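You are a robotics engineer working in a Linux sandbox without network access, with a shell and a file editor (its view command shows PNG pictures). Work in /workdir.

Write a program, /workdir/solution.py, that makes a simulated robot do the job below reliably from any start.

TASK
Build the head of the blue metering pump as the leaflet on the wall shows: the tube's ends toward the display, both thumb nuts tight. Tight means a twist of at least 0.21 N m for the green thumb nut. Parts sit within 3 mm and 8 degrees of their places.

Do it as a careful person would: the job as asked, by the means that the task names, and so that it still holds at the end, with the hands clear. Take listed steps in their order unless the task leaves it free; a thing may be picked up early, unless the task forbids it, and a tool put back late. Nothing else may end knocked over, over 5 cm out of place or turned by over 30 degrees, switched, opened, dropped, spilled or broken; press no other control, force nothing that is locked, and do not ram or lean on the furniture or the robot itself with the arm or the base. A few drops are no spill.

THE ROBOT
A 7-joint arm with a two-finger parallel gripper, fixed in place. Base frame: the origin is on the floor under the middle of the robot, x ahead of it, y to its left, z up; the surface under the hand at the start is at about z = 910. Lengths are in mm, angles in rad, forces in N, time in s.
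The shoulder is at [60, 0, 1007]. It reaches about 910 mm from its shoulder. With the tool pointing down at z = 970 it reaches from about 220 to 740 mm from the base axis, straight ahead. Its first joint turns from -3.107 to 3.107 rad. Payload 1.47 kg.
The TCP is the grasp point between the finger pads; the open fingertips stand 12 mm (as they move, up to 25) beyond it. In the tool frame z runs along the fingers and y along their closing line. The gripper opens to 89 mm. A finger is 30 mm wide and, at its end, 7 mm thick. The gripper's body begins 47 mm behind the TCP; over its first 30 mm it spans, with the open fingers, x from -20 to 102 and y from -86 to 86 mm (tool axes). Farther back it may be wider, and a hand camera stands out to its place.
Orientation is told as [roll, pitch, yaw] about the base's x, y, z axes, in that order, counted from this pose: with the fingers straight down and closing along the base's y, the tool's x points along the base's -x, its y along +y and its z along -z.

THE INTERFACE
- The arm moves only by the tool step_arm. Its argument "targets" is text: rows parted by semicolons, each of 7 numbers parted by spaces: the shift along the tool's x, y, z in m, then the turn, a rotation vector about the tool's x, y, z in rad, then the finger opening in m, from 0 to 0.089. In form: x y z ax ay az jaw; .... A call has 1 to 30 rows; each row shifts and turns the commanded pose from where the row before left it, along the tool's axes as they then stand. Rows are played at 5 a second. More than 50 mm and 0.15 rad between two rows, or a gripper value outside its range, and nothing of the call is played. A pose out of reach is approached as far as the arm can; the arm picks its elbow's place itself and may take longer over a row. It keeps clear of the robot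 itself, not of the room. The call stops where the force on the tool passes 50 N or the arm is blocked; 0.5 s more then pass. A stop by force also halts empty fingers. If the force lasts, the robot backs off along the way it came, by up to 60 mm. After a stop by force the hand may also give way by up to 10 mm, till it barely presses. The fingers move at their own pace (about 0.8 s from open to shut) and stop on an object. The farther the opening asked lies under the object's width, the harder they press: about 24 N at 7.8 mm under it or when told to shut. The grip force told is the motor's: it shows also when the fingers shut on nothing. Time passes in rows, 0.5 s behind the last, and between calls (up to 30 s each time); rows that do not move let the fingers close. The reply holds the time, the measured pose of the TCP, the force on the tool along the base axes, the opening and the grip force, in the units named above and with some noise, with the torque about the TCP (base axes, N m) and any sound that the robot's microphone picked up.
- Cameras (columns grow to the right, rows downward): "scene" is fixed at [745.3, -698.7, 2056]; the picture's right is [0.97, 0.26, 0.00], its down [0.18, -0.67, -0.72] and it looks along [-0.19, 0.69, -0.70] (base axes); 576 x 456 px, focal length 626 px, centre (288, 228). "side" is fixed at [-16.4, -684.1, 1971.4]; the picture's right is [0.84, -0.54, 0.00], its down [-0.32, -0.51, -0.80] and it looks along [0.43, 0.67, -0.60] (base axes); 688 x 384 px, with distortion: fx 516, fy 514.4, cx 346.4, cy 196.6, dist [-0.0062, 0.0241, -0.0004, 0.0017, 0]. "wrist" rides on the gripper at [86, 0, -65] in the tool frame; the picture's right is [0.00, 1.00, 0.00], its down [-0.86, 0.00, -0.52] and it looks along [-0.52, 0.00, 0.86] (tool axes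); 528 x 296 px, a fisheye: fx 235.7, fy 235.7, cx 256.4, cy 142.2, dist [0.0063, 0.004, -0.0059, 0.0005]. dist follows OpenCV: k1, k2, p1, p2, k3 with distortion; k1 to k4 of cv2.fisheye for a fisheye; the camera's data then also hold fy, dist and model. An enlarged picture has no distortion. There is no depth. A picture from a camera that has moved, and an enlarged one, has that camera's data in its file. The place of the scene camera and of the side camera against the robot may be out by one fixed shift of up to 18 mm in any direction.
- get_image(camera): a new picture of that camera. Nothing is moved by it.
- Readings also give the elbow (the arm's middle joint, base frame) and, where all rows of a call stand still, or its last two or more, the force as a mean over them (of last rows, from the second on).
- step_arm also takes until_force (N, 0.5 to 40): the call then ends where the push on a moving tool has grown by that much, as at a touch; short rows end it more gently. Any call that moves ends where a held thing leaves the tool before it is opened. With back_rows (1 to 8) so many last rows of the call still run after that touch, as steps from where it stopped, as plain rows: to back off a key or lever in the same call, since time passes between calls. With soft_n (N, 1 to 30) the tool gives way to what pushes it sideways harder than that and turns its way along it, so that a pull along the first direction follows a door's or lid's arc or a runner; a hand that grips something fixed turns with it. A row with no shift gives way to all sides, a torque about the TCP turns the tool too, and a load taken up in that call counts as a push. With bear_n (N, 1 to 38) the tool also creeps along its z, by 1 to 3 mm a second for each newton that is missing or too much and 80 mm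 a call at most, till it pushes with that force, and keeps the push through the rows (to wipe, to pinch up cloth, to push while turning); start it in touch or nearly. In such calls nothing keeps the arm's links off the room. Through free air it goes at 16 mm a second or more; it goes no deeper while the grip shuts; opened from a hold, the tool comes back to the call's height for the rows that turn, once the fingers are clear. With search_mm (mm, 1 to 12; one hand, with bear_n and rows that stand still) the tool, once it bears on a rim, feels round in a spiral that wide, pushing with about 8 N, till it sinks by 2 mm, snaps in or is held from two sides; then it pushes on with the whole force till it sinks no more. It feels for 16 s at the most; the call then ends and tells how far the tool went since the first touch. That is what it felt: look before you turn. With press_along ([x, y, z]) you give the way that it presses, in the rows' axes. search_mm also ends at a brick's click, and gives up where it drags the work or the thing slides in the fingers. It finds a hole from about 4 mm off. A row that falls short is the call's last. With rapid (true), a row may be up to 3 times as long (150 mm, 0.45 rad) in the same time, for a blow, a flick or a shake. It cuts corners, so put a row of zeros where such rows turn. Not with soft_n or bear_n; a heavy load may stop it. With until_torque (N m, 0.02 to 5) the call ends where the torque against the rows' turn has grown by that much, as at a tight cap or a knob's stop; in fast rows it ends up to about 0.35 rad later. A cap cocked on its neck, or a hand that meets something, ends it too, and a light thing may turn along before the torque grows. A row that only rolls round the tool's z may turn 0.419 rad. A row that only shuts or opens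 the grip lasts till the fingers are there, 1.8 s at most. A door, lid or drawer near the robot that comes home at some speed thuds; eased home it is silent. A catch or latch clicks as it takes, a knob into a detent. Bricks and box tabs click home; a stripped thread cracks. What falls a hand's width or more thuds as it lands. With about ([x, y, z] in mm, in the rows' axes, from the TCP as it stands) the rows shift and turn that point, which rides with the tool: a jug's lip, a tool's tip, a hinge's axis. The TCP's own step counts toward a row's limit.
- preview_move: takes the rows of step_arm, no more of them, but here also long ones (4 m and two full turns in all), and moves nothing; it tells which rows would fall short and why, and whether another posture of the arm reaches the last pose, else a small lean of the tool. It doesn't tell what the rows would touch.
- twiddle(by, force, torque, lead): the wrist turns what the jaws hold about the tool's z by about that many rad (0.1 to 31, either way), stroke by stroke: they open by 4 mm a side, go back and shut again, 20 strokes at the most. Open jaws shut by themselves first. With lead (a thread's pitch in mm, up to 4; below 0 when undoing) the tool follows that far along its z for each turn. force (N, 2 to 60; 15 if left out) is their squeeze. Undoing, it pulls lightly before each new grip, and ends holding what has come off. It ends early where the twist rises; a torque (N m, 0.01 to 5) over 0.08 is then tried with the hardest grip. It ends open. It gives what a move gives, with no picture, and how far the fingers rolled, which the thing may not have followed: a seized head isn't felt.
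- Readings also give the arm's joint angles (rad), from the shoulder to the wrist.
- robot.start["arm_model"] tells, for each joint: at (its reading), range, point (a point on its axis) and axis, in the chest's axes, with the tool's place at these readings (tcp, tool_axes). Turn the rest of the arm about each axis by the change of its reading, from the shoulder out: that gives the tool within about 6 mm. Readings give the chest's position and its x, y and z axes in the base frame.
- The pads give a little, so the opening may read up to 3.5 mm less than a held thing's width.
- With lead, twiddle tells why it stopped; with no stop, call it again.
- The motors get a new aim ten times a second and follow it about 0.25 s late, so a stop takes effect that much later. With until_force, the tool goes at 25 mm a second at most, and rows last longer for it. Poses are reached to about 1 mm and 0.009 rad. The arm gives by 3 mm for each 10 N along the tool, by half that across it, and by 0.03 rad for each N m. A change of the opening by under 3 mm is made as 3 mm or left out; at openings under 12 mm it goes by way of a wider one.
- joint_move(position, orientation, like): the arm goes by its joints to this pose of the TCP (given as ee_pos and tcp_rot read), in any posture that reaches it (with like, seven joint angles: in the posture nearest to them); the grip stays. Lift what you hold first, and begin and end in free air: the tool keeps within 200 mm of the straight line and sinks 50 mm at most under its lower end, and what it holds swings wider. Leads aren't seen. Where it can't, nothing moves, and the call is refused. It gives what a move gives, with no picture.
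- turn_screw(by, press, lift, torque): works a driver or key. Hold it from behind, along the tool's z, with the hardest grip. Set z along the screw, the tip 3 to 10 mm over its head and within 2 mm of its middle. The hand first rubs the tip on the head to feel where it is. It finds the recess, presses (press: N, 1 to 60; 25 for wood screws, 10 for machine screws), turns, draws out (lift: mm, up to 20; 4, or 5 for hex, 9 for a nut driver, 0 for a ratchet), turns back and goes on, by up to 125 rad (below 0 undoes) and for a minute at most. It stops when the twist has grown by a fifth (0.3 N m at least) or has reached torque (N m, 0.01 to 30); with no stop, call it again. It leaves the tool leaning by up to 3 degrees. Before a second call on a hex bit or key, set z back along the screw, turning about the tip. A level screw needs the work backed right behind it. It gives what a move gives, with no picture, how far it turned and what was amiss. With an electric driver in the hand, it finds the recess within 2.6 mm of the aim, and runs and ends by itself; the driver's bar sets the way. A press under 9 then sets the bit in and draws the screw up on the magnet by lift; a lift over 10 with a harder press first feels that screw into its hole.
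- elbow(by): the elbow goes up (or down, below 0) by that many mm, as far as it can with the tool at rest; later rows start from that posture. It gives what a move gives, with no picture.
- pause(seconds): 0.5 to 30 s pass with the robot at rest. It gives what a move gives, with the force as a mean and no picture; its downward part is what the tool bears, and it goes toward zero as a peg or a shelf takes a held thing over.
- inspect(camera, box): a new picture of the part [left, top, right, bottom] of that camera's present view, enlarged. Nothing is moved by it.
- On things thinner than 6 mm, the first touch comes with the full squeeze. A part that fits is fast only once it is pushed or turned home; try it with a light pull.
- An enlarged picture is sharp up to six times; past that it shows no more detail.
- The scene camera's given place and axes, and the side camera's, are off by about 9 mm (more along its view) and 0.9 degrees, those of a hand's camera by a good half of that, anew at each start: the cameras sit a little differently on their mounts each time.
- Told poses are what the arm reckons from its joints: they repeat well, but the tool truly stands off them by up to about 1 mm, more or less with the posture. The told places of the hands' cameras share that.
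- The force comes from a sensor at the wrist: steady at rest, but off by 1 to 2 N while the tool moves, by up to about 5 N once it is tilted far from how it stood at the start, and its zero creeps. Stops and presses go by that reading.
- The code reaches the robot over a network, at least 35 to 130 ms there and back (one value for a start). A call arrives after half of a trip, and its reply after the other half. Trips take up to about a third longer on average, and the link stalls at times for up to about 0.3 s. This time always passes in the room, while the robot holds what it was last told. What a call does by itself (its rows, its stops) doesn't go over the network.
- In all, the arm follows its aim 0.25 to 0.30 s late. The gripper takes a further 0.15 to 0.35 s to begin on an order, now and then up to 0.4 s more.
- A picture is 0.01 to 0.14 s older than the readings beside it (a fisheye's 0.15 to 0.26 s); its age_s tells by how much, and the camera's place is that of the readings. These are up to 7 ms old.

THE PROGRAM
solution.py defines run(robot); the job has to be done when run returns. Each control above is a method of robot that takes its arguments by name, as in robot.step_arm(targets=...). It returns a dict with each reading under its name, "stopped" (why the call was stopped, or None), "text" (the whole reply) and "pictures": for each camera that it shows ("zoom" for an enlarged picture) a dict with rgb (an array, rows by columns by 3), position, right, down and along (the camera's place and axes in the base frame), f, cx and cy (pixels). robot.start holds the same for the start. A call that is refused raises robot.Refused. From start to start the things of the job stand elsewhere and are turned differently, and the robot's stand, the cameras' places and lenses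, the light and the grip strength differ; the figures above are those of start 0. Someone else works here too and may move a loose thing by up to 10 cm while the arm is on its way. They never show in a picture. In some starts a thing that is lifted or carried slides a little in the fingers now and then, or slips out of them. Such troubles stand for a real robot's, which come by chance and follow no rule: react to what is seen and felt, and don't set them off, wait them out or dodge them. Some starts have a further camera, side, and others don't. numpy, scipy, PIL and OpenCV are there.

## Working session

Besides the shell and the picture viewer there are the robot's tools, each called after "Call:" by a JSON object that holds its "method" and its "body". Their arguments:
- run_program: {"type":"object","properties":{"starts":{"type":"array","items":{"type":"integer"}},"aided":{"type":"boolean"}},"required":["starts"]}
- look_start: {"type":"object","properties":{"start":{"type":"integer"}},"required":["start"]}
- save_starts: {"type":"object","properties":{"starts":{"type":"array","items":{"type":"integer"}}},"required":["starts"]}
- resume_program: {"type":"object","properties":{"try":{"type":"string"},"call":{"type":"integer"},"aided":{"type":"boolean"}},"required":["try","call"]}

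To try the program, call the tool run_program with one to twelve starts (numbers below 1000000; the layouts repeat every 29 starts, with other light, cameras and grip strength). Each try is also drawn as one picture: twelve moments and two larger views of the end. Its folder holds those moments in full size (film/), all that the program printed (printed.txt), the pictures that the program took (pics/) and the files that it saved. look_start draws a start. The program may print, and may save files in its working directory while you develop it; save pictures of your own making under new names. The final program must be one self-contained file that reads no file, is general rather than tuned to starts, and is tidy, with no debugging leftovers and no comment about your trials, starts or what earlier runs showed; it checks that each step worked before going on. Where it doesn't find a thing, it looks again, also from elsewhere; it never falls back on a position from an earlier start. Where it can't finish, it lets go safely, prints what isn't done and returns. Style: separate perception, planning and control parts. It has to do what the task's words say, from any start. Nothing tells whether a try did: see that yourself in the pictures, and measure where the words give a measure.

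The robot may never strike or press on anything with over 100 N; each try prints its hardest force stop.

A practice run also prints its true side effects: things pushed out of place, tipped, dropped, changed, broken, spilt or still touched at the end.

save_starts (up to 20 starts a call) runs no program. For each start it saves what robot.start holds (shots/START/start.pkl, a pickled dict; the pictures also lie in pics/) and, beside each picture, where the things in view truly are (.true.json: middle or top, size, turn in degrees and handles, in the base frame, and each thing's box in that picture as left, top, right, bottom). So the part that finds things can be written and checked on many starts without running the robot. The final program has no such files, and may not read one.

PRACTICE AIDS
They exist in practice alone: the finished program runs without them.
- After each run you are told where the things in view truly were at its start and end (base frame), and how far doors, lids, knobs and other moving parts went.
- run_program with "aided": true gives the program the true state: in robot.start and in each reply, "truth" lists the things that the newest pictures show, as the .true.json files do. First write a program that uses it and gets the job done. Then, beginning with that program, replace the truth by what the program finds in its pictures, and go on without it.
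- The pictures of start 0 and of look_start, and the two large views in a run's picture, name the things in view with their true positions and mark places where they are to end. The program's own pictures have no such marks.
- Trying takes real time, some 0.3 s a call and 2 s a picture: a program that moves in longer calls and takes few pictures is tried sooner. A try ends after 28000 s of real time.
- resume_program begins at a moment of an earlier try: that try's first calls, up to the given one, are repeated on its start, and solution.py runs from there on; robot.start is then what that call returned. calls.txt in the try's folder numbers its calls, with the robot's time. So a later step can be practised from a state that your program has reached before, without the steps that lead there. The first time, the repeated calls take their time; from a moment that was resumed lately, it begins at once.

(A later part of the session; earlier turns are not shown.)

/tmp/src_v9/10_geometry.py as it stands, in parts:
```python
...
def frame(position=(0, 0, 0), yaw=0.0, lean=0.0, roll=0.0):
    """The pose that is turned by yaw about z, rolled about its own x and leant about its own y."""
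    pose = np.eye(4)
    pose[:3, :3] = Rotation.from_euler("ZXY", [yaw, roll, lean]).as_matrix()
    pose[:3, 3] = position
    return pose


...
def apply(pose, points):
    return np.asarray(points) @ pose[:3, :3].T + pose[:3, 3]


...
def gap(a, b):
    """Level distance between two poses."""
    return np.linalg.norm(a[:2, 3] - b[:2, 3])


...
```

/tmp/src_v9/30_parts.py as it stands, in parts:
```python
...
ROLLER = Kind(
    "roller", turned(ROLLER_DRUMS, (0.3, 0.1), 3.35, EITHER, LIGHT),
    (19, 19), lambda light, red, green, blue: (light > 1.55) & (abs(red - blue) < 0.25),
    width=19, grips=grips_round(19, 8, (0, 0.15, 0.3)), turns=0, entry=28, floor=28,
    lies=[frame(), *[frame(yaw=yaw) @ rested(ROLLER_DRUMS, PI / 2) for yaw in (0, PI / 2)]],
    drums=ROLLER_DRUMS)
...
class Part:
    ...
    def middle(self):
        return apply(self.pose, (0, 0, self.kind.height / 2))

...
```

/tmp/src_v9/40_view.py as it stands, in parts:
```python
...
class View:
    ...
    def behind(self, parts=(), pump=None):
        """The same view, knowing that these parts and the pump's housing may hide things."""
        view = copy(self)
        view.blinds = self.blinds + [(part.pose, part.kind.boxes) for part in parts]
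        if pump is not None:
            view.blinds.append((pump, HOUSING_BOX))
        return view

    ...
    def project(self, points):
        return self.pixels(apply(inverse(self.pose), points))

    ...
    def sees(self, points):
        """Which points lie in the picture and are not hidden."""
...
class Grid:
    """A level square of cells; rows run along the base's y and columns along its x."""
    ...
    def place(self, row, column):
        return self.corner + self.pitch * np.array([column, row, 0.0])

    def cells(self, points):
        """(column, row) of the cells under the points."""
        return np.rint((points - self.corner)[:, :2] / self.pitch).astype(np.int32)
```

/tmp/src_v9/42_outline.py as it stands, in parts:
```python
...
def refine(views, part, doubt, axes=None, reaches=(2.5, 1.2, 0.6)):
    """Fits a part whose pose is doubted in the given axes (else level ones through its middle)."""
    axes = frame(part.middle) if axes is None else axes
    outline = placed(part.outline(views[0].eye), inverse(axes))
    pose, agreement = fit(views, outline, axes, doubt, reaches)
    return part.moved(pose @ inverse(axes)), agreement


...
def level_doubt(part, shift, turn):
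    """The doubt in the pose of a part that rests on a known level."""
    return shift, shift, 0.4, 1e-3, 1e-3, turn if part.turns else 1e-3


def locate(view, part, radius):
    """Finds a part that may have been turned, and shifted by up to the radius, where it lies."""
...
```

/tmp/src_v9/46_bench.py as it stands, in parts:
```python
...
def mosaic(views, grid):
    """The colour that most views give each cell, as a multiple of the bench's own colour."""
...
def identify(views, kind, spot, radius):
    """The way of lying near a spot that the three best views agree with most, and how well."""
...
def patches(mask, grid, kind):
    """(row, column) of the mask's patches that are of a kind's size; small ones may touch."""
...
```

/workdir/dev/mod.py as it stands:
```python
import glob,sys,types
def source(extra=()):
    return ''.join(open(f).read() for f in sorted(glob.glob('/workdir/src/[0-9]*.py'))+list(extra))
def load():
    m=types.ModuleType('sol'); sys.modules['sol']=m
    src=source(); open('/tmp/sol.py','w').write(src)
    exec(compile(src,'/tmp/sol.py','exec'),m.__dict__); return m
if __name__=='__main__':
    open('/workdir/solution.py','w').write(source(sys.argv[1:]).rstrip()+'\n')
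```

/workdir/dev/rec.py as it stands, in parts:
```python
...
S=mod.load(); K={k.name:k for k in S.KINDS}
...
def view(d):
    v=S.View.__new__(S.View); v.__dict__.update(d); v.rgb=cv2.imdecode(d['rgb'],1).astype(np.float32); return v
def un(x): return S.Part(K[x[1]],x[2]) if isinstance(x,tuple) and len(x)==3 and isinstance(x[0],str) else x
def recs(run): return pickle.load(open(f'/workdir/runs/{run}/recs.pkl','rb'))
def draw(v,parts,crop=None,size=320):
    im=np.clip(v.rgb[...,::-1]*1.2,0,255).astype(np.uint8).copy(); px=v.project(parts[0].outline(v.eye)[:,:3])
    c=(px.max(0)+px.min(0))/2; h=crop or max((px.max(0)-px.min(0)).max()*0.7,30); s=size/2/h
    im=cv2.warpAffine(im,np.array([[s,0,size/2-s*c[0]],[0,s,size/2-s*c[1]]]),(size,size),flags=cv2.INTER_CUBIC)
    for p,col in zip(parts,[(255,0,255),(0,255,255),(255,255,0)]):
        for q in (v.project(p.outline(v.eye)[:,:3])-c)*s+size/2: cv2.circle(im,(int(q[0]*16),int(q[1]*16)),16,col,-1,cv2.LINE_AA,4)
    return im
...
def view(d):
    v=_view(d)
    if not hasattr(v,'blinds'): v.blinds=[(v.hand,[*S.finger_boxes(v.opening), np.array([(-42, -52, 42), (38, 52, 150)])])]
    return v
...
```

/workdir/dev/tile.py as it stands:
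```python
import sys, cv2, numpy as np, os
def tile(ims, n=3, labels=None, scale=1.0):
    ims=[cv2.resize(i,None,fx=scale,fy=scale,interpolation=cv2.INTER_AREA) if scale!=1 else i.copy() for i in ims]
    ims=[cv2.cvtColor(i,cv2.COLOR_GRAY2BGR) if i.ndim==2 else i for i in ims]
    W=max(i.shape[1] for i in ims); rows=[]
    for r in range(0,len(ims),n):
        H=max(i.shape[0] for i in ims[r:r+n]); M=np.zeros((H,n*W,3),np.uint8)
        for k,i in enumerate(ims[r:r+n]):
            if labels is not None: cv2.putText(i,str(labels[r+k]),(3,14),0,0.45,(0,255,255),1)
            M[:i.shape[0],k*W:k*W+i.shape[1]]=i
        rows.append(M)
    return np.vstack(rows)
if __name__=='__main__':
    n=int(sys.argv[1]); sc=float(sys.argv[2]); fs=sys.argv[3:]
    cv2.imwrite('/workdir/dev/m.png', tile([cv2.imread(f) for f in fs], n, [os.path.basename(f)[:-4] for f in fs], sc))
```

```bash
cd /workdir; cat src/40_view.py src/42_outline.py; cat dev/rec.py
```

```text
# ==================================================================================================
# Perception: pictures and outlines
# ==================================================================================================

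class View:
    """A picture with its camera. The mount corrects the pose that the robot tells for it."""

    def __init__(self, picture, mount=np.eye(4), hand=None, opening=FULL_OPENING):
        self.rgb = np.asarray(picture["rgb"], np.float32)
        self.told = frame(picture["position"])
        axes = np.column_stack([picture["right"], picture["down"], picture["along"]])
        self.told[:3, :3] = Rotation.from_matrix(axes).as_matrix()
        self.focal = picture["f"]
        self.centre = np.array([picture["cx"], picture["cy"]]) - 0.5
        self.fisheye = picture["dist"] if picture.get("model") == "fisheye" else None
        self.mount, self.hand = mount, hand
        # (pose, boxes) of what may hide things from the camera
        self.blinds = [] if hand is None else [(hand, [*finger_boxes(opening), PALM])]

    def behind(self, parts=(), pump=None):
        """The same view, knowing that these parts and the pump's housing may hide things."""
        view = copy(self)
        view.blinds = self.blinds + [(part.pose, part.kind.boxes) for part in parts]
        if pump is not None:
            view.blinds.append((pump, HOUSING_BOX))
        return view

    @property
    def pose(self):
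        return self.told @ self.mount

    @property
    def eye(self):
        return self.pose[:3, 3]

    @property
    def in_hand(self):
        return inverse(self.hand) @ self.told

    def pixels(self, local):
        """Pixels of points that are given in the camera's own axes."""
        if self.fisheye is None:
            return self.centre + self.focal * local[:, :2] / np.maximum(local[:, 2:], 1e-3)
        across = np.maximum(np.hypot(local[:, 0], local[:, 1]), 1e-9)
        angle = np.minimum(np.arctan2(across, local[:, 2]), 1.5)
        radius = angle * np.polyval([*self.fisheye[::-1], 1.0], angle ** 2)
        return self.centre + self.focal * local[:, :2] * (radius / across)[:, None]

    def project(self, points):
        return self.pixels(apply(inverse(self.pose), points))

    def onto_level(self, points, height):
        """Where the lines of sight through the points meet a level plane."""
        sight = points - self.eye
        return self.eye + sight * (height - self.eye[2]) / sight[:, 2:]

    def sees(self, points):
        """Which points lie in the picture and are not hidden."""
        pixels = self.project(points)
        seen = ((pixels > 1) & (pixels < np.array(self.rgb.shape[1::-1]) - 2)).all(axis=1)
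        for pose, boxes in self.blinds:
            local = inverse(pose)
            seen[seen] = ~screened(apply(local, self.eye), apply(local, points[seen]), boxes)
        return seen

    def sample(self, pixels, image=None):
        pixels = pixels.astype(np.float32)
        return cv2.remap(self.rgb if image is None else image, pixels[..., 0], pixels[..., 1],
                         cv2.INTER_LINEAR, borderMode=cv2.BORDER_REPLICATE)

    def from_above(self, grid):
        """The picture laid onto a level grid, and which of the grid's cells it really shows."""
        points = grid.points.reshape(-1, 3)
        shrink = grid.pitch * self.focal / np.linalg.norm(grid.middle - self.eye)
        image = cv2.GaussianBlur(self.rgb, (0, 0), max(0.4 * shrink, 0.1))
        shape = (grid.size, grid.size)
        image = self.sample(self.project(points).reshape(*shape, 2), image)
        return image, self.sees(points).reshape(shape) & (image.max(axis=2) > 6)


class Grid:
    """A level square of cells; rows run along the base's y and columns along its x."""

    def __init__(self, middle, half, pitch):
        self.middle, self.half, self.pitch = np.asarray(middle, float), half, pitch
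        self.size = 2 * int(half / pitch) + 1
        self.corner = self.middle - self.size // 2 * pitch * np.array([1, 1, 0])
        rows, columns = np.indices((self.size, self.size))
        self.points = self.corner + pitch * np.dstack([columns, rows, 0 * rows])

    def place(self, row, column):
        return self.corner + self.pitch * np.array([column, row, 0.0])

    def cells(self, points):
        """(column, row) of the cells under the points."""
        return np.rint((points - self.corner)[:, :2] / self.pitch).astype(np.int32)


def contrast(slopes, tones):
    """Colour slopes weighed by their tones; where either tone will do, their plain size."""
    return np.where(tones.any(axis=-1), (slopes * tones).sum(axis=-1),
                    np.sqrt((slopes ** 2).mean(axis=-1)))


def match(view, outlines, radius):
    """Which of the outlines agrees best with the picture, and under what level shift."""
    points = outlines[0][:, :3]
    extent = np.linalg.norm(points - points.mean(axis=0), axis=1).max()
    grid = Grid((*points.mean(axis=0)[:2], np.median(points[:, 2])), radius + 2.5 * extent,
                max(extent / 45, 0.45))
    image, seen = view.from_above(grid)
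    slopes = np.stack([ndimage.gaussian_filter(image, (1.1, 1.1, 0), order=(*order, 0))
                       for order in ((0, 1), (1, 0))], axis=2) * seen[..., None, None]
    tones = np.unique(np.vstack(outlines)[:, 6:], axis=0)
    fields = np.stack([slopes @ (tone if tone.any() else LIGHT) for tone in tones])
    fields /= np.linalg.norm(fields, axis=-1, keepdims=True) + 1.5
    span = int(radius / grid.pitch)
    windows = np.lib.stride_tricks.sliding_window_view(
        fields.astype(np.float32), (2 * span + 1, 2 * span + 1), axis=(1, 2))
    best = (-np.inf, None, None)
    for index, outline in enumerate(outlines):
        level = view.onto_level(outline[:, :3], grid.middle[2])
        along = view.onto_level(outline[:, :3] + 0.1 * outline[:, 3:6], grid.middle[2]) - level
        left = along[:, [1, 0]] * [-1, 1] / (np.linalg.norm(along, axis=1, keepdims=True) + 1e-9)
        cells = np.clip(grid.cells(level) - span, 0, grid.size - 2 * span - 1)
        tone_of = np.abs(outline[:, None, 6:] - tones).sum(axis=2).argmin(axis=1)
        agreement = np.einsum("nkij,nk->nij", windows[tone_of, cells[:, 1], cells[:, 0]],
                              left.astype(np.float32))
        either = ~outline[:, 6:].any(axis=1)
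        agreement[either] = np.abs(agreement[either])
        score = agreement.mean(axis=0)
        row, column = np.unravel_index(score.argmax(), score.shape)
        if score[row, column] > best[0]:
            shift = frame(grid.pitch * np.array([column - span, row - span, 0]))
            best = (score[row, column], index, shift)
    return best[1:]


class Edges:
    """The picture's edges that lie within a reach (mm) of an outline at a trial pose."""

    def __init__(self, view, outline, pose, reach):
        outline = outline[view.sees(apply(pose, outline[:, :3]))]
        self.view, self.points = view, outline[:, :3]
        self.scale = view.focal / np.linalg.norm(pose[:3, 3] - view.eye)
        expected = view.project(apply(pose, self.points))
        along = view.project(apply(pose, self.points + 0.1 * outline[:, 3:6])) - expected
        along /= np.linalg.norm(along, axis=1, keepdims=True)
        self.normals = along[:, ::-1] * [1, -1]
        count = int(2 * max(reach * self.scale, 2.0)) + 4
        offsets = np.arange(-count, count + 1) / 2
        pixels = expected[:, None] + offsets[:, None] * self.normals[:, None]
        profiles = sum(view.sample(pixels + side * along[:, None]) for side in (-1, 0, 1)) / 3
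        slopes = 2 * ndimage.gaussian_filter1d(profiles, 1.8, axis=1, order=1)[:, 3:-3]
        strength = contrast(slopes, outline[:, None, 6:])
        peak = np.clip(strength.argmax(axis=1), 1, strength.shape[1] - 2)
        a, b, c = (strength[np.arange(len(peak)), peak + k] for k in (-1, 0, 1))
        offset = offsets[peak + 3] + 0.25 * (a - c) / np.minimum(a - 2 * b + c, -1e-6)
        self.found = (b > 1.0) & (b >= a) & (b >= c)
        self.pixels = expected + np.where(self.found, offset, 0)[:, None] * self.normals

    def errors(self, pose, mount=None):
        """How far (mm) the outline at this pose lies off the edges."""
        camera = self.view.pose if mount is None else self.view.told @ mount
        pixels = self.view.pixels(apply(inverse(camera) @ pose, self.points))
        return (((pixels - self.pixels) * self.normals).sum(axis=1) / self.scale)[self.found]

    def agreement(self, pose):
        """The share of the visible outline that has an edge right on it."""
        return (np.abs(self.errors(pose)) < max(0.35, 1.2 / self.scale)).sum() / len(self.points)


def adjust(errors, change, doubt, spread):
    """Robust least squares: the change that removes the errors, held back by its prior doubt."""
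    doubt = np.asarray(doubt, float)
    for _ in range(4):
        now = errors(change)
        slopes = np.column_stack([(errors(change + step) - now) / 1e-3
                                  for step in np.diag(1e-3 * doubt)])
        weighted = slopes.T / (1 + (now / spread) ** 2) ** 2 / (2 * spread) ** 2
        change = change - doubt * np.linalg.solve(weighted @ slopes + np.eye(len(doubt)),
                                                  weighted @ now + change / doubt)
    return change


def fit(views, outline, guess, doubt, reaches=(2.5, 1.2, 0.6)):
    """Refines a pose, doubted by so much along and about its own axes; also gives the agreement."""
    change = np.zeros(6)
    for reach in (*reaches, None):
        pose = guess @ nudge(change)
        edges = [Edges(view, outline, pose, reach or 1.2) for view in views
                 if view.sees(apply(pose, outline[:, :3])).mean() > 0.15]
        if not edges:
            return guess, 0.0
        if reach is None:
            return pose, np.mean([each.agreement(pose) for each in edges])
        change = adjust(lambda c: np.concatenate([each.errors(guess @ nudge(c)) for each in edges]),
                        change, doubt, reach / 3)


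def refine(views, part, doubt, axes=None, reaches=(2.5, 1.2, 0.6)):
    """Fits a part whose pose is doubted in the given axes (else level ones through its middle)."""
    axes = frame(part.middle) if axes is None else axes
    outline = placed(part.outline(views[0].eye), inverse(axes))
    pose, agreement = fit(views, outline, axes, doubt, reaches)
    return part.moved(pose @ inverse(axes)), agreement


def refine_freely(views, part):
    """Fits a part that may rest on other things, at any height and slant."""
    return refine(views, replace(part, askew=True), (6, 6, 12, 0.2, 0.2, 0.06),
                  reaches=(8, 5, 3, 2, 1))


def level_doubt(part, shift, turn):
    """The doubt in the pose of a part that rests on a known level."""
    return shift, shift, 0.4, 1e-3, 1e-3, turn if part.turns else 1e-3


def locate(view, part, radius):
    """Finds a part that may have been turned, and shifted by up to the radius, where it lies."""
    step = max(1.3 / part.kind.radius, 0.05)
    yaws = np.arange(-PI / part.turns, PI / part.turns, step) if part.turns else [0.0]
    trials = [part.moved(frame(part.middle, yaw) @ frame(-part.middle)) for yaw in yaws]
    index, shift = match(view, [trial.outline(view.eye) for trial in trials], radius)
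    return refine([view], trials[index].moved(shift), level_doubt(part, 2, step))


def find_in_hand(view, held):
    """Finds a part (hand frame) where it sits in the fingers; it may have sagged or slid down."""
    part = held.moved(view.hand)
    found, agreement = refine([view], part, (1.5, 1, 0.4, 0.004, 0.01, 0.01), view.hand)
    if agreement < 0.8:
        pads = view.hand @ frame((0, 0, -18))
        trials = [part.moved(raised(pads, -slide) @ frame(lean=tilt) @ inverse(pads))
                  for tilt, slide in product(np.arange(-0.3, 0.31, 0.025), range(0, 13, 2))]
        index, _ = match(view, [trial.outline(view.eye) for trial in trials], 1.5)
        slid, better = refine([view], trials[index], (1e-3, 1, 3, 0.004, 0.05, 0.01), pads)
        if better > agreement + 0.12:
            found, agreement = slid, better
    return found.moved(inverse(view.hand)), agreement


import mod,pickle,numpy as np,cv2,glob,sys,time
from tile import tile
S=mod.load(); K={k.name:k for k in S.KINDS}
np.set_printoptions(precision=2,suppress=True,linewidth=200)
def view(d):
    v=S.View.__new__(S.View); v.__dict__.update(d); v.rgb=cv2.imdecode(d['rgb'],1).astype(np.float32); return v
def un(x): return S.Part(K[x[1]],x[2]) if isinstance(x,tuple) and len(x)==3 and isinstance(x[0],str) else x
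def recs(run): return pickle.load(open(f'/workdir/runs/{run}/recs.pkl','rb'))
def draw(v,parts,crop=None,size=320):
    im=np.clip(v.rgb[...,::-1]*1.2,0,255).astype(np.uint8).copy(); px=v.project(parts[0].outline(v.eye)[:,:3])
    c=(px.max(0)+px.min(0))/2; h=crop or max((px.max(0)-px.min(0)).max()*0.7,30); s=size/2/h
    im=cv2.warpAffine(im,np.array([[s,0,size/2-s*c[0]],[0,s,size/2-s*c[1]]]),(size,size),flags=cv2.INTER_CUBIC)
    for p,col in zip(parts,[(255,0,255),(0,255,255),(255,255,0)]):
        for q in (v.project(p.outline(v.eye)[:,:3])-c)*s+size/2: cv2.circle(im,(int(q[0]*16),int(q[1]*16)),16,col,-1,cv2.LINE_AA,4)
    return im
_view=view
def view(d):
    v=_view(d)
    if not hasattr(v,'blinds'): v.blinds=[(v.hand,[*S.finger_boxes(v.opening), np.array([(-42, -52, 42), (38, 52, 150)])])]
    return v
def P(T): return f"[{T[0,3]:.1f} {T[1,3]:.1f} {T[2,3]:.1f} y{np.degrees(S.yaw_of(T)):.0f} l{np.degrees(S.slant_of(T)[0]):.0f}]"
```

```bash
cd /workdir/dev; cat > t42.py <<'E'
from rec import *
import sys
run=sys.argv[1]; target=np.array(eval(sys.argv[2]),float)
ims=[]
for r in recs(run):
    if r[1]!='survey': continue
    views=[view(d) for d in r[2]]; pump=r[3]; fitted=[un(p) for p in r[4]]
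    bench=pump[2,3]-S.PLATE_HEIGHT
    views=[v.behind(pump=pump) for v in views]
    grid=S.Grid((*pump[:2,3],bench+18),440,2.0); colours=S.mosaic(views,grid)
    light=colours.mean(axis=2); kind=S.ROLLER
    mask=kind.shows(light,*np.moveaxis(colours/light[...,None],2,0))
    spots=[S.frame((*grid.place(*c)[:2],bench)) for c in S.patches(mask,grid,kind)]
    print(r[0],len(spots))
    for s in spots:
        p,a=S.identify(views,kind,s,4+0.35*kind.radius); print('  ',s[:2,3],p.middle,p.toppled,round(a,2))
    p,a=S.identify(views,kind,S.frame((*target,bench)),8); print('  target',p.middle,p.toppled,a)
    c,rw=grid.cells(np.array([[*target,0]]))[0]
    print(np.round(light[rw-6:rw+7,c-6:c+7],2)); print(mask[rw-6:rw+7,c-6:c+7].astype(int)); print((colours/light[...,None])[rw,c-6:c+7].T)
    ims.append(cv2.resize(np.clip(colours[...,::-1]*110,0,255).astype(np.uint8),None,fx=1.3,fy=1.3))
cv2.imwrite('m.png',np.hstack(ims))
E
python3 t42.py 063_start116 "(275.5,332)" | head -60; grep -n "shows\|def .*light" -A1 ../src/30_parts.py | head -60
```

```text
37 7
   [547.98  18.62] [547.88  17.38 918.8 ] False 1.0
   [147.98  76.62] [143.96  70.02 918.82] False 0.25
   [311.98  78.62] [313.59  77.02 918.79] False 0.72
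   [457.98 104.62] [459.01 103.06 918.82] False 0.91
   [263.98 264.62] [257.56 267.91 919.37] True 0.47
   [219.98 290.62] [228.14 287.14 919.36] True 0.28
   [275.98 332.62] [275.51 332.87 918.81] False 0.59
  target [275.51 332.87 918.81] False 0.5854700854700855
[[1.28 1.22 1.18 1.39 1.57 1.72 1.57 1.47 1.35 1.24 1.2  1.15 1.04]
 [1.25 1.2  1.38 1.68 2.12 2.29 2.31 2.08 1.61 1.21 1.19 1.15 1.03]
 [1.21 1.19 1.67 2.49 2.82 2.96 2.93 2.81 2.38 1.67 1.16 1.12 0.99]
 [1.23 1.54 2.26 2.97 3.23 3.29 3.18 3.19 2.97 2.39 1.55 1.07 1.01]
 [1.25 1.87 2.73 3.23 3.03 2.71 2.72 3.07 3.2  2.93 2.01 1.17 1.02]
 [1.5  2.12 3.1  3.16 2.46 1.53 1.5  2.1  3.14 3.23 2.31 1.31 0.92]
 [1.5  2.15 3.19 3.11 2.13 1.05 0.97 1.88 2.86 3.19 2.39 1.35 0.99]
 [1.5  2.2  3.11 3.14 2.45 1.54 1.48 2.28 3.01 3.22 2.21 1.32 1.  ]
 [1.29 1.97 2.8  3.26 2.98 2.63 2.58 2.9  3.22 2.93 1.84 1.19 1.04]
 [1.26 1.47 2.12 2.86 3.16 3.22 3.17 3.25 3.05 2.37 1.57 1.11 1.13]
 [1.26 1.21 1.42 2.19 2.67 2.82 2.86 2.6  2.16 1.59 1.24 1.13 1.16]
 [1.29 1.25 1.37 1.53 1.76 1.93 1.88 1.53 1.3  1.19 1.13 1.13 1.18]
 [1.31 1.29 1.24 1.18 1.28 1.26 1.18 1.11 1.12 1.16 1.15 1.16 1.18]]
[[0 0 0 0 1 1 1 0 0 0 0 0 0]
 [0 0 0 1 1 1 1 1 1 0 0 0 0]
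 [0 0 1 1 1 1 1 1 1 1 0 0 0]
 [0 0 1 1 1 1 1 1 1 1 0 0 0]
 [0 1 1 1 1 1 1 1 1 1 1 0 0]
 [0 1 1 1 1 0 0 1 1 1 1 0 0]
 [0 1 1 1 1 0 0 1 1 1 1 0 0]
 [0 1 1 1 1 0 0 1 1 1 1 0 0]
 [0 1 1 1 1 1 1 1 1 1 1 0 0]
 [0 0 1 1 1 1 1 1 1 1 1 0 0]
 [0 0 0 1 1 1 1 1 1 1 0 0 0]
 [0 0 0 0 1 1 1 0 0 0 0 0 0]
 [0 0 0 0 0 0 0 0 0 0 0 0 0]]
[[1.02 1.   0.99 0.99 1.01 1.1  1.12 1.03 1.   0.99 0.97 1.04 1.03]
 [0.99 1.   1.   1.01 1.01 1.03 1.04 1.02 1.   1.01 1.01 1.02 1.01]
 [0.99 1.   1.01 1.   0.97 0.87 0.85 0.95 1.   1.   1.02 0.95 0.96]]
142 5
   [274.03 106.58] [266.72 111.58 919.85] True 0.37
   [264.03 262.58] [257.82 263.19 919.86] True 0.37
   [262.03 278.58] [254.43 272.36 919.31] False 0.31
   [276.03 332.58] [275.31 332.83 919.3 ] False 0.57
   [138.03 364.58] [142.61 360.1  919.87] True 0.24
  target [275.31 332.83 919.3 ] False 0.5701520701520701
[[1.3  1.25 1.21 1.33 1.56 1.61 1.5  1.35 1.27 1.27 1.14 1.05 1.09]
 [1.3  1.25 1.3  1.57 2.06 2.14 2.15 1.93 1.69 1.25 1.23 1.05 1.04]
 [1.29 1.25 1.48 2.17 2.6  2.79 2.86 2.65 2.42 1.88 1.28 1.19 1.02]
 [1.25 1.43 2.16 2.85 3.05 3.19 3.2  3.18 2.96 2.56 1.72 1.23 1.04]
 [1.27 1.67 2.87 3.14 3.12 2.91 2.86 3.13 3.2  2.83 2.18 1.2  1.11]
 [1.38 2.32 3.07 3.04 2.47 1.71 1.57 1.97 3.01 3.09 2.45 1.21 0.97]
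 [1.48 2.27 3.1  3.   2.12 1.14 1.   1.66 2.61 3.16 2.56 1.25 0.93]
 [1.49 2.31 3.09 2.96 2.43 1.51 1.4  2.22 2.93 3.11 2.34 1.21 0.94]
 [1.38 2.03 2.93 3.2  2.76 2.67 2.6  2.88 3.12 2.84 1.94 1.17 1.  ]
 [1.23 1.48 2.31 3.19 3.15 3.13 3.12 3.21 3.03 2.45 1.35 1.06 1.09]
 [1.22 1.41 1.63 2.33 2.8  3.17 3.08 2.82 2.41 1.75 1.21 1.11 1.15]
 [1.28 1.25 1.28 1.58 1.78 1.96 1.96 1.78 1.57 1.18 1.09 1.14 1.16]
 [1.31 1.28 1.23 1.19 1.33 1.3  1.3  1.26 1.18 1.11 1.12 1.15 1.16]]
[[0 0 0 0 1 1 0 0 0 0 0 0 0]
 [0 0 0 1 1 1 1 1 1 0 0 0 0]
162:    shows: callable         # tells from (light, red, green, blue) of the bench map where it may lie
163-    width: float            # between the pads
```

View /workdir/dev/m.png

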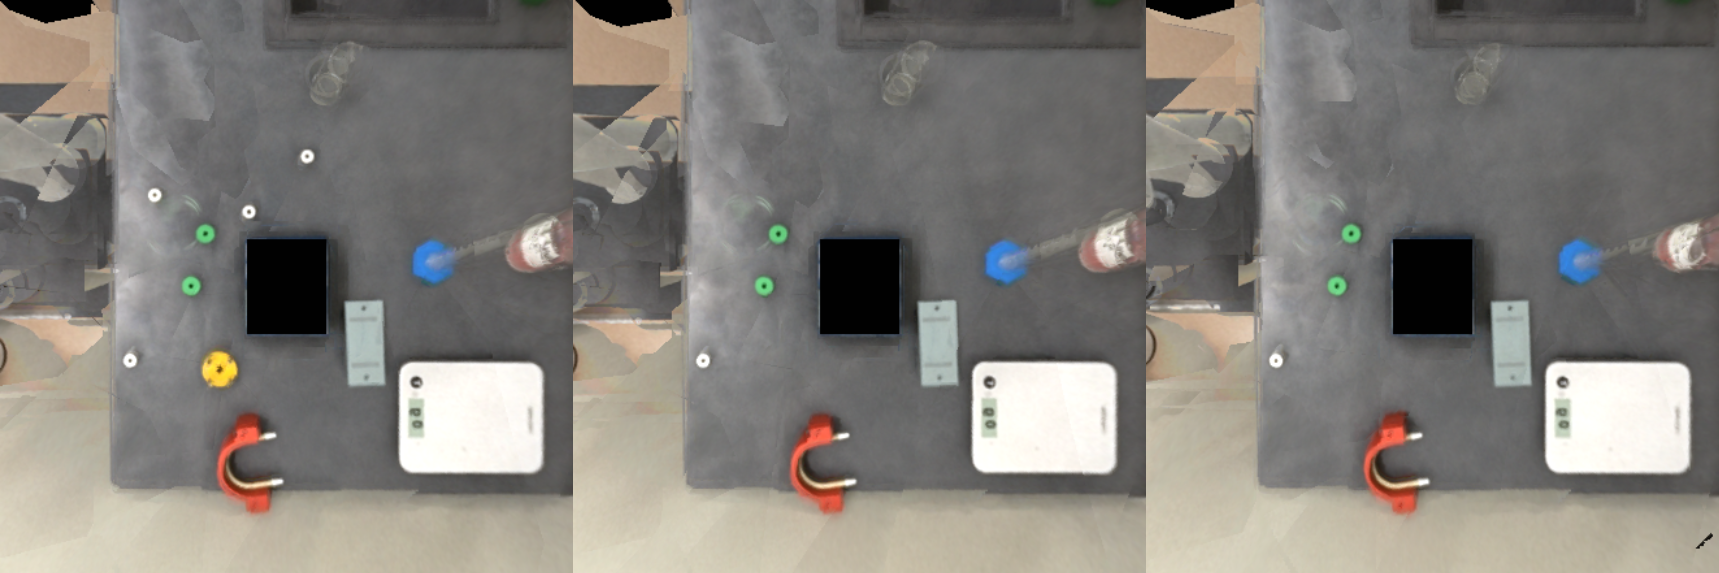

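```bash
cd /workdir/dev; cat > t43.py <<'E'
from rec import *
r=[r for r in recs('063_start116') if r[1]=='survey'][0]
views=[view(d).behind(pump=r[3]) for d in r[2]]; bench=r[3][2,3]-S.PLATE_HEIGHT
ims=[]
for xy in ((275.5,332.8),(313.6,77)):
    spot=S.frame((*xy,bench)); part=S.Part(S.ROLLER,spot,bench)
    body=S.apply(spot,S.ROLLER.solid)
    vs=sorted(views,key=lambda v: np.linalg.norm(v.eye-spot[:3,3])-2000*v.sees(body).mean())
    for v in vs[:5]:
        p,a=S.refine([v],part,S.level_doubt(part,1.5,0.03)); print(xy,np.linalg.norm(v.eye-spot[:3,3]).round(),v.sees(body).mean(),round(a,2),v.project(part.middle[None]))
        ims.append(draw(v,[p],crop=16,size=260))
cv2.imwrite('m.png',np.vstack([np.hstack(ims[:5]),np.hstack(ims[5:])]))
E
python3 t43.py; sed -n 1,298p ../src/30_parts.py
```

```text
(275.5, 332.8) 423.0 1.0 1.0 [[229.81 106.23]]
(275.5, 332.8) 448.0 1.0 0.33 [[200.29 167.43]]
(275.5, 332.8) 459.0 1.0 0.38 [[196.49 274.64]]
(275.5, 332.8) 469.0 1.0 0.81 [[129.86  81.25]]
(275.5, 332.8) 479.0 1.0 0.74 [[148.88 163.67]]
(313.6, 77) 417.0 1.0 0.83 [[267.38 109.05]]
(313.6, 77) 440.0 1.0 0.87 [[278.89 206.82]]
(313.6, 77) 456.0 1.0 0.47 [[207.57 169.67]]
(313.6, 77) 477.0 1.0 0.83 [[331.68 198.34]]
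(313.6, 77) 512.0 1.0 0.86 [[310.36 232.62]]
# ==================================================================================================
# The pump and its parts
# ==================================================================================================
# A part's frame is at the middle of its underside. The pump's frame is at the middle of its top
# plate, with the display toward -x. An outline is an array of rows (point, tangent, tone): the
# tone, a weighting of red, green and blue, is higher to the left of the tangent, seen from above.

EITHER, LIGHT = (0, 0, 0), (0.33, 0.33, 0.33)
RED, GREEN, BLUE = (1, -0.5, -0.3), (-0.55, 1, -0.45), (0, 0, 1)
YELLOW, STEEL = (1, 0, -1), (1, 0, -0.4)


def arc(x, y, z, radius, count, tone, start=0.0, end=2 * PI):
    angles = start + (end - start) * (np.arange(count) + 0.5) / count
    way = np.sign(end - start)
    return np.array([[x + radius * np.cos(a), y + radius * np.sin(a), z,
                      -way * np.sin(a), way * np.cos(a), 0, *tone] for a in angles])


def hole(x, y, z, radius, count, tone):
    return arc(x, y, z, radius, count, tone, 2 * PI, 0.0)


def lines(corners, z, spacing, tone):
    rows = []
    for a, b in zip(np.array(corners, float), np.array(corners[1:], float)):
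        length = np.linalg.norm(b - a)
        for share in np.linspace(0.1, 0.9, max(int(length / spacing), 2)):
            rows.append([*(a + share * (b - a)), z, *(b - a) / length, 0, *tone])
    return np.array(rows)


def rectangle(x, y):
    return [(-x, -y), (x, -y), (x, y), (-x, y), (-x, -y)]


def placed(outline, pose):
    tangents = outline[:, 3:6] @ pose[:3, :3].T
    return np.hstack([apply(pose, outline[:, :3]), tangents, outline[:, 6:]])


def flat(*pieces):
    """The outline of a part that is known by its top face, the same for every eye."""
    outline = np.vstack(pieces)
    return lambda eye: outline


def turned(drums, bevel, bore, tone, bore_tone):
    """The outline of a bored stack of drums (radius, bottom, top), for an eye in its frame.

    The bevel tells how far inside the sides and the ends their rims show.
    """
    rims = np.array(drums) + (-bevel[0], bevel[1], -bevel[1])

    def outline(eye):
        near, away = np.arctan2(eye[1], eye[0]), np.hypot(eye[0], eye[1])
        pieces = []
        for (radius, bottom, top), (rim, *ends) in zip(drums, rims):
            pieces += [arc(0, 0, z, rim, int(16 + 2.6 * radius), tone) for z in ends]
            if away - radius > 0.15 * abs(eye[2]):
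                pieces += [[radius * np.cos(a), radius * np.sin(a), z, 0, 0, 1, *tone]
                           for a in near + np.arccos(radius / away) * np.array([-1, 1])
                           for z in np.arange(bottom + 2, top - 1, 2.0)]
        rows = np.vstack(pieces)
        for core in rims + (-0.02, 0.02, -0.02):
            rows = rows[~pierces(eye, rows[:, :3], *core)]
        height = drums[-1][2]
        leftward = np.cross(eye - rows[:, :3], rows[:, 3:6])
        inward = [0, 0, height / 2] - rows[:, :3]
        rows[:, 3:6] *= np.sign((leftward * inward).sum(axis=1, keepdims=True))
        if eye[2] - height > 0.3 * away:
            return np.vstack([rows, hole(0, 0, height - 0.25, bore, 20, bore_tone)])
        if -eye[2] > 0.3 * away:
            return np.vstack([rows, arc(0, 0, 0.25, bore, 20, bore_tone)])
        return rows
    return outline


def rested(drums, tilt):
    """The pose of a stack of drums that rests at this tilt with its middle over the origin."""
    lowest = min(z * np.cos(tilt) - radius * abs(np.sin(tilt))
                 for radius, *ends in drums for z in ends)
    return frame((-drums[-1][2] / 2 * np.sin(tilt), 0, -lowest), 0, tilt)


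def extrude(tops, floor=0.0):
    """Points that fill the columns from the given points down to the floor."""
    tops = np.reshape(tops, (-1, 3))
    drops = np.arange(0, tops[:, 2].max(initial=floor) - floor + 8, 8)
    points = np.vstack([tops - (0, 0, drop) for drop in drops])
    return np.maximum(points[points[:, 2] > floor - 6], (-np.inf, -np.inf, floor))


@dataclass
class Grip:
    hand: np.ndarray            # in the part's frame
    penalty: float
    excess: float = 0.0         # by how much the part may be wider between the pads than usual
    seat: np.ndarray = None     # once planned: where the part goes, in the pump's frame,
    landing: np.ndarray = None  # or the hand's pose for setting it down elsewhere on the bench


def grip_on(x, y, yaw, lean, width, tip):
    """The hand with its pads round (x, y) and the lowest corner of its fingertips at height tip."""
    tips = frame((x, y, tip + 15 * abs(np.sin(lean))), yaw, lean)
    return tips @ frame((0, 0, finger_reach(width)))


def rolled(hand, roll, pivot, width, tip):
    """The hand rolled about the part's x through the pivot, with the fingertips at height tip."""
    hand = frame(pivot, roll=roll) @ inverse(frame(pivot)) @ hand
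    return backed_off(hand, tip - tip_height(hand, width))


def grips_round(width, tip, leans):
    """Grips across a round part from every side, with penalties for leaning and for going aside."""
    return [Grip(frame(yaw=yaw) @ grip_on(aside, 0, 0, lean, width, max(tip - 8 * lean, SKIM)),
                 25 * lean + 0.7 * abs(aside))
            for yaw, lean, aside in product(np.arange(24) * PI / 12, leans, (0, -8, 8))]


def cassette_grips():
    """Grips across either end block; one that leans inward keeps back from the arc."""
    return [Grip(grip_on((62.5 + max(-20 * lean, 0)) * side, -5, (facing > 0) * PI,
                         -lean * side * facing, 34, 12 - 10 * abs(lean)),
                 25 * abs(lean) + 8 * (facing != side) + 5 * (lean < 0))
            for side, facing, lean in product((-1, 1), (-1, 1), (-0.3, -0.15, 0, 0.15, 0.3, 0.45))]


def rolled_cassette_grips():
    return [Grip(rolled(grip.hand, roll, (0, -5, 20), 34, 3), grip.penalty + 60 * abs(roll))
            for grip, roll in product(cassette_grips(), (-0.3, -0.15, 0.15, 0.3))]


def cover_grips():
    """Grips across its width. It is so thin that the hand may also roll, to reach farther."""
    grips = []
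    for x, yaw, lean in product(range(-48, 49, 12), (0, PI), np.linspace(-0.3, 0.6, 7)):
        deep, skimming = (grip_on(x, 0, yaw, lean, 56, tip) for tip in (-3 - 15 * abs(lean), SKIM))
        penalty = 25 * abs(lean) + 0.25 * abs(x)
        grips += [Grip(deep, penalty), Grip(skimming, penalty + 9 + 30 * abs(lean))]
        grips += [Grip(rolled(deep, roll, (0, 0, 3), 56, SKIM - REST_HEIGHT), penalty + 10)
                  for roll in (-0.2, 0.2)]
    return grips


def leaning_cover_grips():
    """Grips by the pads' lower corners. A slantwise one cannot carry it, but turns it squarer."""
    grips = []
    for skew, yaw, lean in product((0, -0.5, 0.5, -0.65, 0.65), (0, PI), np.arange(9, 16) / 20):
        width = 56 / np.cos(skew) + 16 * np.tan(abs(skew))
        hand = frame(yaw=yaw + skew) @ grip_on(2 - 15 * np.cos(lean), 0, 0, lean, width, -4)
        grips.append(Grip(hand, 25 * lean + 5 + 30 * abs(skew), width - 56))
    return grips


@dataclass(eq=False)
class Kind:
    name: str
    outline: callable       # gives it for an eye in the part's frame
    size: tuple             # of its footprint, long side first
    shows: callable         # tells from (light, red, green, blue) of the bench map where it may lie
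    width: float            # between the pads
    grips: list
    turns: int              # how many turns about z leave it the same; 0 if it is round
    entry: float            # height over the plate of the shaft, pin or studs that take it
    floor: float            # height over the plate of what lies under the fingers at its seat
    lies: tuple = (np.eye(4),)      # the poses in which it may lie over a spot of the bench
    drums: tuple = ()       # of a small round part, which may topple
    thread: float = 0.0     # how far over its seat it comes to bear on a thread
    extras: tuple = ()      # points of its body beyond the outline
    rough: tuple = ()       # further grips, which reach farther but only do for shifting it
    boxes: tuple = ()       # that hold its body, where one box round it would be too coarse

    def __post_init__(self):
        top = self.outline(np.array([0, 0, 1e3]))[:, :3]
        self.height = np.ceil(top[:, 2].max())
        self.radius = np.linalg.norm(top[:, :2], axis=1).max()
        self.solid = extrude(np.vstack([top, *self.extras]))
        self.boxes = np.array(self.boxes or [(self.solid.min(axis=0) * (1, 1, 0), top.max(axis=0))])


BENCH_HEIGHT = 910.0        # roughly; the pump's plate tells it exactly
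PLATE_HEIGHT = 68.0         # over the bench
REST_HEIGHT = 18.0          # of the block on which the cover is kept
HOUSING = (62.5, 75.0)
HOUSING_BOX = np.array([[(-61, -73.5, -PLATE_HEIGHT), (61, 73.5, -3)]])
STUDS, STUD_HEIGHT, SHAFT_HEIGHT = (-53.0, 53.0), 54.0, 16.0
PINS = [(22 * np.cos(k * PI / 2), 22 * np.sin(k * PI / 2)) for k in range(4)]
PLATE = lines(rectangle(55.7, 68.7), -0.35, 4.0, STEEL)
PUMP_SOLID = np.vstack([extrude(lines(rectangle(*HOUSING), 0, 5, EITHER)[:, :3], -PLATE_HEIGHT),
                        *[extrude(arc(0, y, STUD_HEIGHT, 3, 6, EITHER)[:, :3]) for y in STUDS],
                        extrude(arc(0, 0, SHAFT_HEIGHT, 7, 10, EITHER)[:, :3]),
                        [(x, y, 0) for x, y in product(range(-60, 61, 15), range(-75, 76, 15))]])
BLOCK = [(39.5, 0), (39.5, -22), (64, -22), (64, 12), (47, 12)]
ROLLER_DRUMS, NUT_DRUMS = [(9.55, 0, 18)], [(8, 0, 6), (14.25, 6, 16)]

ROTOR = Kind(
    "rotor", flat(arc(0, 0, 10, 27, 60, YELLOW), lines(rectangle(5.4, 5.4)[::-1], 10, 1.5, YELLOW),
                  *[arc(x, y, 28, 1.85, 10, BLUE) for x, y in PINS]),
    (54, 54), lambda light, red, green, blue: (green > 0.98) & (blue < 0.75) & (red > 1.15),
    width=54, grips=grips_round(54, SKIM, (0, 0.12)), turns=4, entry=SHAFT_HEIGHT, floor=0)
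ROLLER = Kind(
    "roller", turned(ROLLER_DRUMS, (0.3, 0.1), 3.35, EITHER, LIGHT),
    (19, 19), lambda light, red, green, blue: (light > 1.55) & (abs(red - blue) < 0.25),
    width=19, grips=grips_round(19, 8, (0, 0.15, 0.3)), turns=0, entry=28, floor=28,
    lies=[frame(), *[frame(yaw=yaw) @ rested(ROLLER_DRUMS, PI / 2) for yaw in (0, PI / 2)]],
    drums=ROLLER_DRUMS)
CASSETTE = Kind(
    "cassette", flat(arc(0, 0, 30, 48, 24, RED, 0.35, PI - 0.35),
                     arc(0, 0, 30, 39.5, 24, RED, PI, 0),
                     lines(BLOCK, 30, 3.5, RED),
                     lines([(-x, y) for x, y in BLOCK[::-1]], 30, 3.5, RED),
                     *[hole(x, 0, 30, 3.6, 14, RED) for x in STUDS]),
    (128, 70), lambda light, red, green, blue: (red > 1.25) & (green < 0.93),
    width=34, grips=cassette_grips(), turns=1, entry=STUD_HEIGHT, floor=0,
    rough=rolled_cassette_grips(),
    extras=[(x, y, 24) for x, y in product((-36, 36), (-30, -38, -46))],
    boxes=[((-64, -22, 0), (-32, 12, 30)), ((32, -22, 0), (64, 12, 30)),
           ((-47, 12, 0), (47, 30, 30)), ((-37, 30, 0), (37, 48, 30)),
           ((-40, -46, 14), (-32, -22, 24)), ((32, -46, 14), (40, -22, 24))])
COVER = Kind(
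    "cover", flat(lines(rectangle(64, 28), 6, 3.0, EITHER),
                  *[hole(x, 0, 6, 3.6, 10, EITHER) for x in STUDS]),
    (128, 56), lambda light, red, green, blue: (light > 1.3) & (red < 0.985) & (blue < 1.15),
    width=56, grips=cover_grips(), turns=2, entry=STUD_HEIGHT, floor=30,
    rough=leaning_cover_grips(), lies=(frame((0, 0, REST_HEIGHT)), frame()))
NUT = Kind(
    "thumb nut", turned(NUT_DRUMS, (0.2, 0.4), 3.35, GREEN, GREEN),
    (28, 14), lambda light, red, green, blue: (green > 1.17) & (red < 0.9),
    width=28, grips=grips_round(28, 4, (0, 0.15, 0.3, 0.45)), turns=0, entry=STUD_HEIGHT, floor=36,
    lies=[rested(NUT_DRUMS, tilt) for tilt in (0, PI / 4, PI / 2, PI)], drums=NUT_DRUMS, thread=6.5)
KINDS = (ROTOR, ROLLER, CASSETTE, COVER, NUT)


@dataclass(eq=False)
class Part:
    kind: Kind
    pose: np.ndarray
    level: float = 0.0      # for a loose part: the height of the bench or face that it lies on
    askew: bool = False     # whether it has come to rest on other things, at any height and slant

    @property
    def middle(self):
        return apply(self.pose, (0, 0, self.kind.height / 2))

    @property
    def tilt(self):
        return np.arccos(np.clip(self.pose[2, 2], -1, 1))

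    @property
    def toppled(self):
        return self.tilt > 0.1 and not self.askew

    @property
    def turns(self):
        """How many turns about the vertical leave it looking alike as it lies; 0 if all do."""
        if np.sin(self.tilt) < 0.3:
            return self.kind.turns
        return 4 if len(self.kind.drums) == 1 else 1

    @property
    def spot(self):
        """The pose on its level over which it lies."""
        x, y, _ = self.middle if self.kind.drums else self.pose[:3, 3]
        return frame((x, y, self.level), yaw_of(self.pose))

    @property
    def solid(self):
        return apply(self.pose, self.kind.solid)

    def distance_to(self, point):
        return box_distance(apply(inverse(self.pose), [point]), self.kind.boxes)[0]

    def moved(self, motion):
        return replace(self, pose=motion @ self.pose)

    def outline(self, eye):
        return placed(self.kind.outline(apply(inverse(self.pose), eye)), self.pose)


# The leaflet's steps, each with its seat: a roller's in the rotor's frame, the rest in the pump's.
# The cassette's arc goes to the back, which brings the tube's ends toward the display.
STEPS = [Part(ROTOR, frame()),
         *[Part(ROLLER, frame((x, y, 10))) for x, y in PINS],
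         Part(CASSETTE, frame(yaw=-PI / 2)),
         Part(COVER, frame((0, 0, 30), PI / 2)),
         *[Part(NUT, frame((0, y, 36))) for y in STUDS]]
THREAD_PITCH = 1.0
MOST_STROKES = 60                   # about twice as many as run a nut down its thread
TIGHT, TIGHTENING = 0.21, 0.3       # N m: the least that counts, and what is aimed for


def missing(kind, parts):
    """Whether the steps take more of this kind than there are among the parts."""
    return sum(part.kind is kind for part in parts) < sum(step.kind is kind for step in STEPS)
```

View /workdir/dev/m.png

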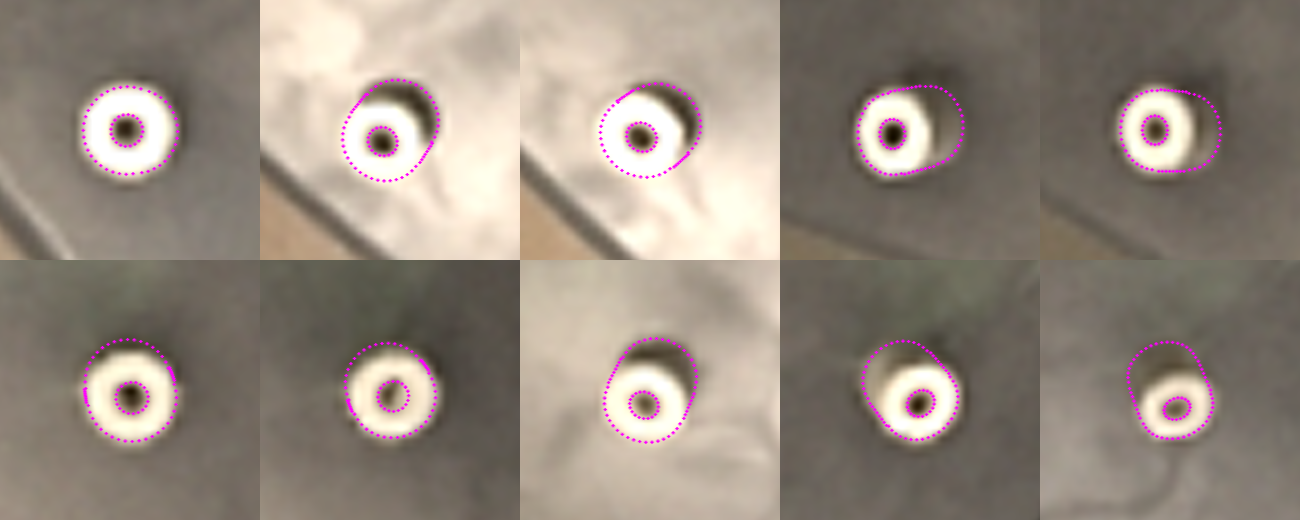

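```bash
cd /workdir/dev; cat > t44.py <<'E'
import os; os.environ['OMP_NUM_THREADS']=os.environ['OPENBLAS_NUM_THREADS']='1'
from rec import *
from multiprocessing import Pool
cv2.setNumThreads(1)
def job(run):
    out=[]
    try: R=recs(run)
    except Exception: return out
    for r in R:
        if r[1]!='survey': continue
        try: views=[view(d) for d in r[2]]; pump=r[3]
        except Exception: continue
        bench=pump[2,3]-S.PLATE_HEIGHT
        views=[v.behind(pump=pump) for v in views]
        grid=S.Grid((*pump[:2,3],bench+18),440,2.0); colours=S.mosaic(views,grid)
        light=colours.mean(axis=2)
        for kind in S.KINDS:
            mask=kind.shows(light,*np.moveaxis(colours/light[...,None],2,0))
            for c in S.patches(mask,grid,kind):
                spot=S.frame((*grid.place(*c)[:2],bench)); body=S.apply(spot,kind.solid)
                vs=sorted(views,key=lambda v: np.linalg.norm(v.eye-spot[:3,3])-2000*v.sees(body).mean())
                lies=[]
                for lie in kind.lies:
                    part,_=S.locate(vs[0],S.Part(kind,spot@lie,bench),4+0.35*kind.radius)
                    lies.append((part.middle,part.toppled,[S.refine([v],part,S.level_doubt(part,1.5,0.03))[1] for v in vs[:6]]))
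                out.append((run,r[0],kind.name,spot[:2,3],S.gap(spot,pump),lies))
    return out
runs=[os.path.basename(d) for d in sorted(glob.glob('/workdir/runs/05[469]_*')+glob.glob('/workdir/runs/063_*'))]
with Pool(2) as p: res=sum(p.map(job,runs,1),[])
pickle.dump(res,open('/tmp/cands.pkl','wb')); print(len(res))
E
time python3 t44.py
```

```text
1474
real	7m50.737s
user	14m57.517s
sys	0m3.120s
```

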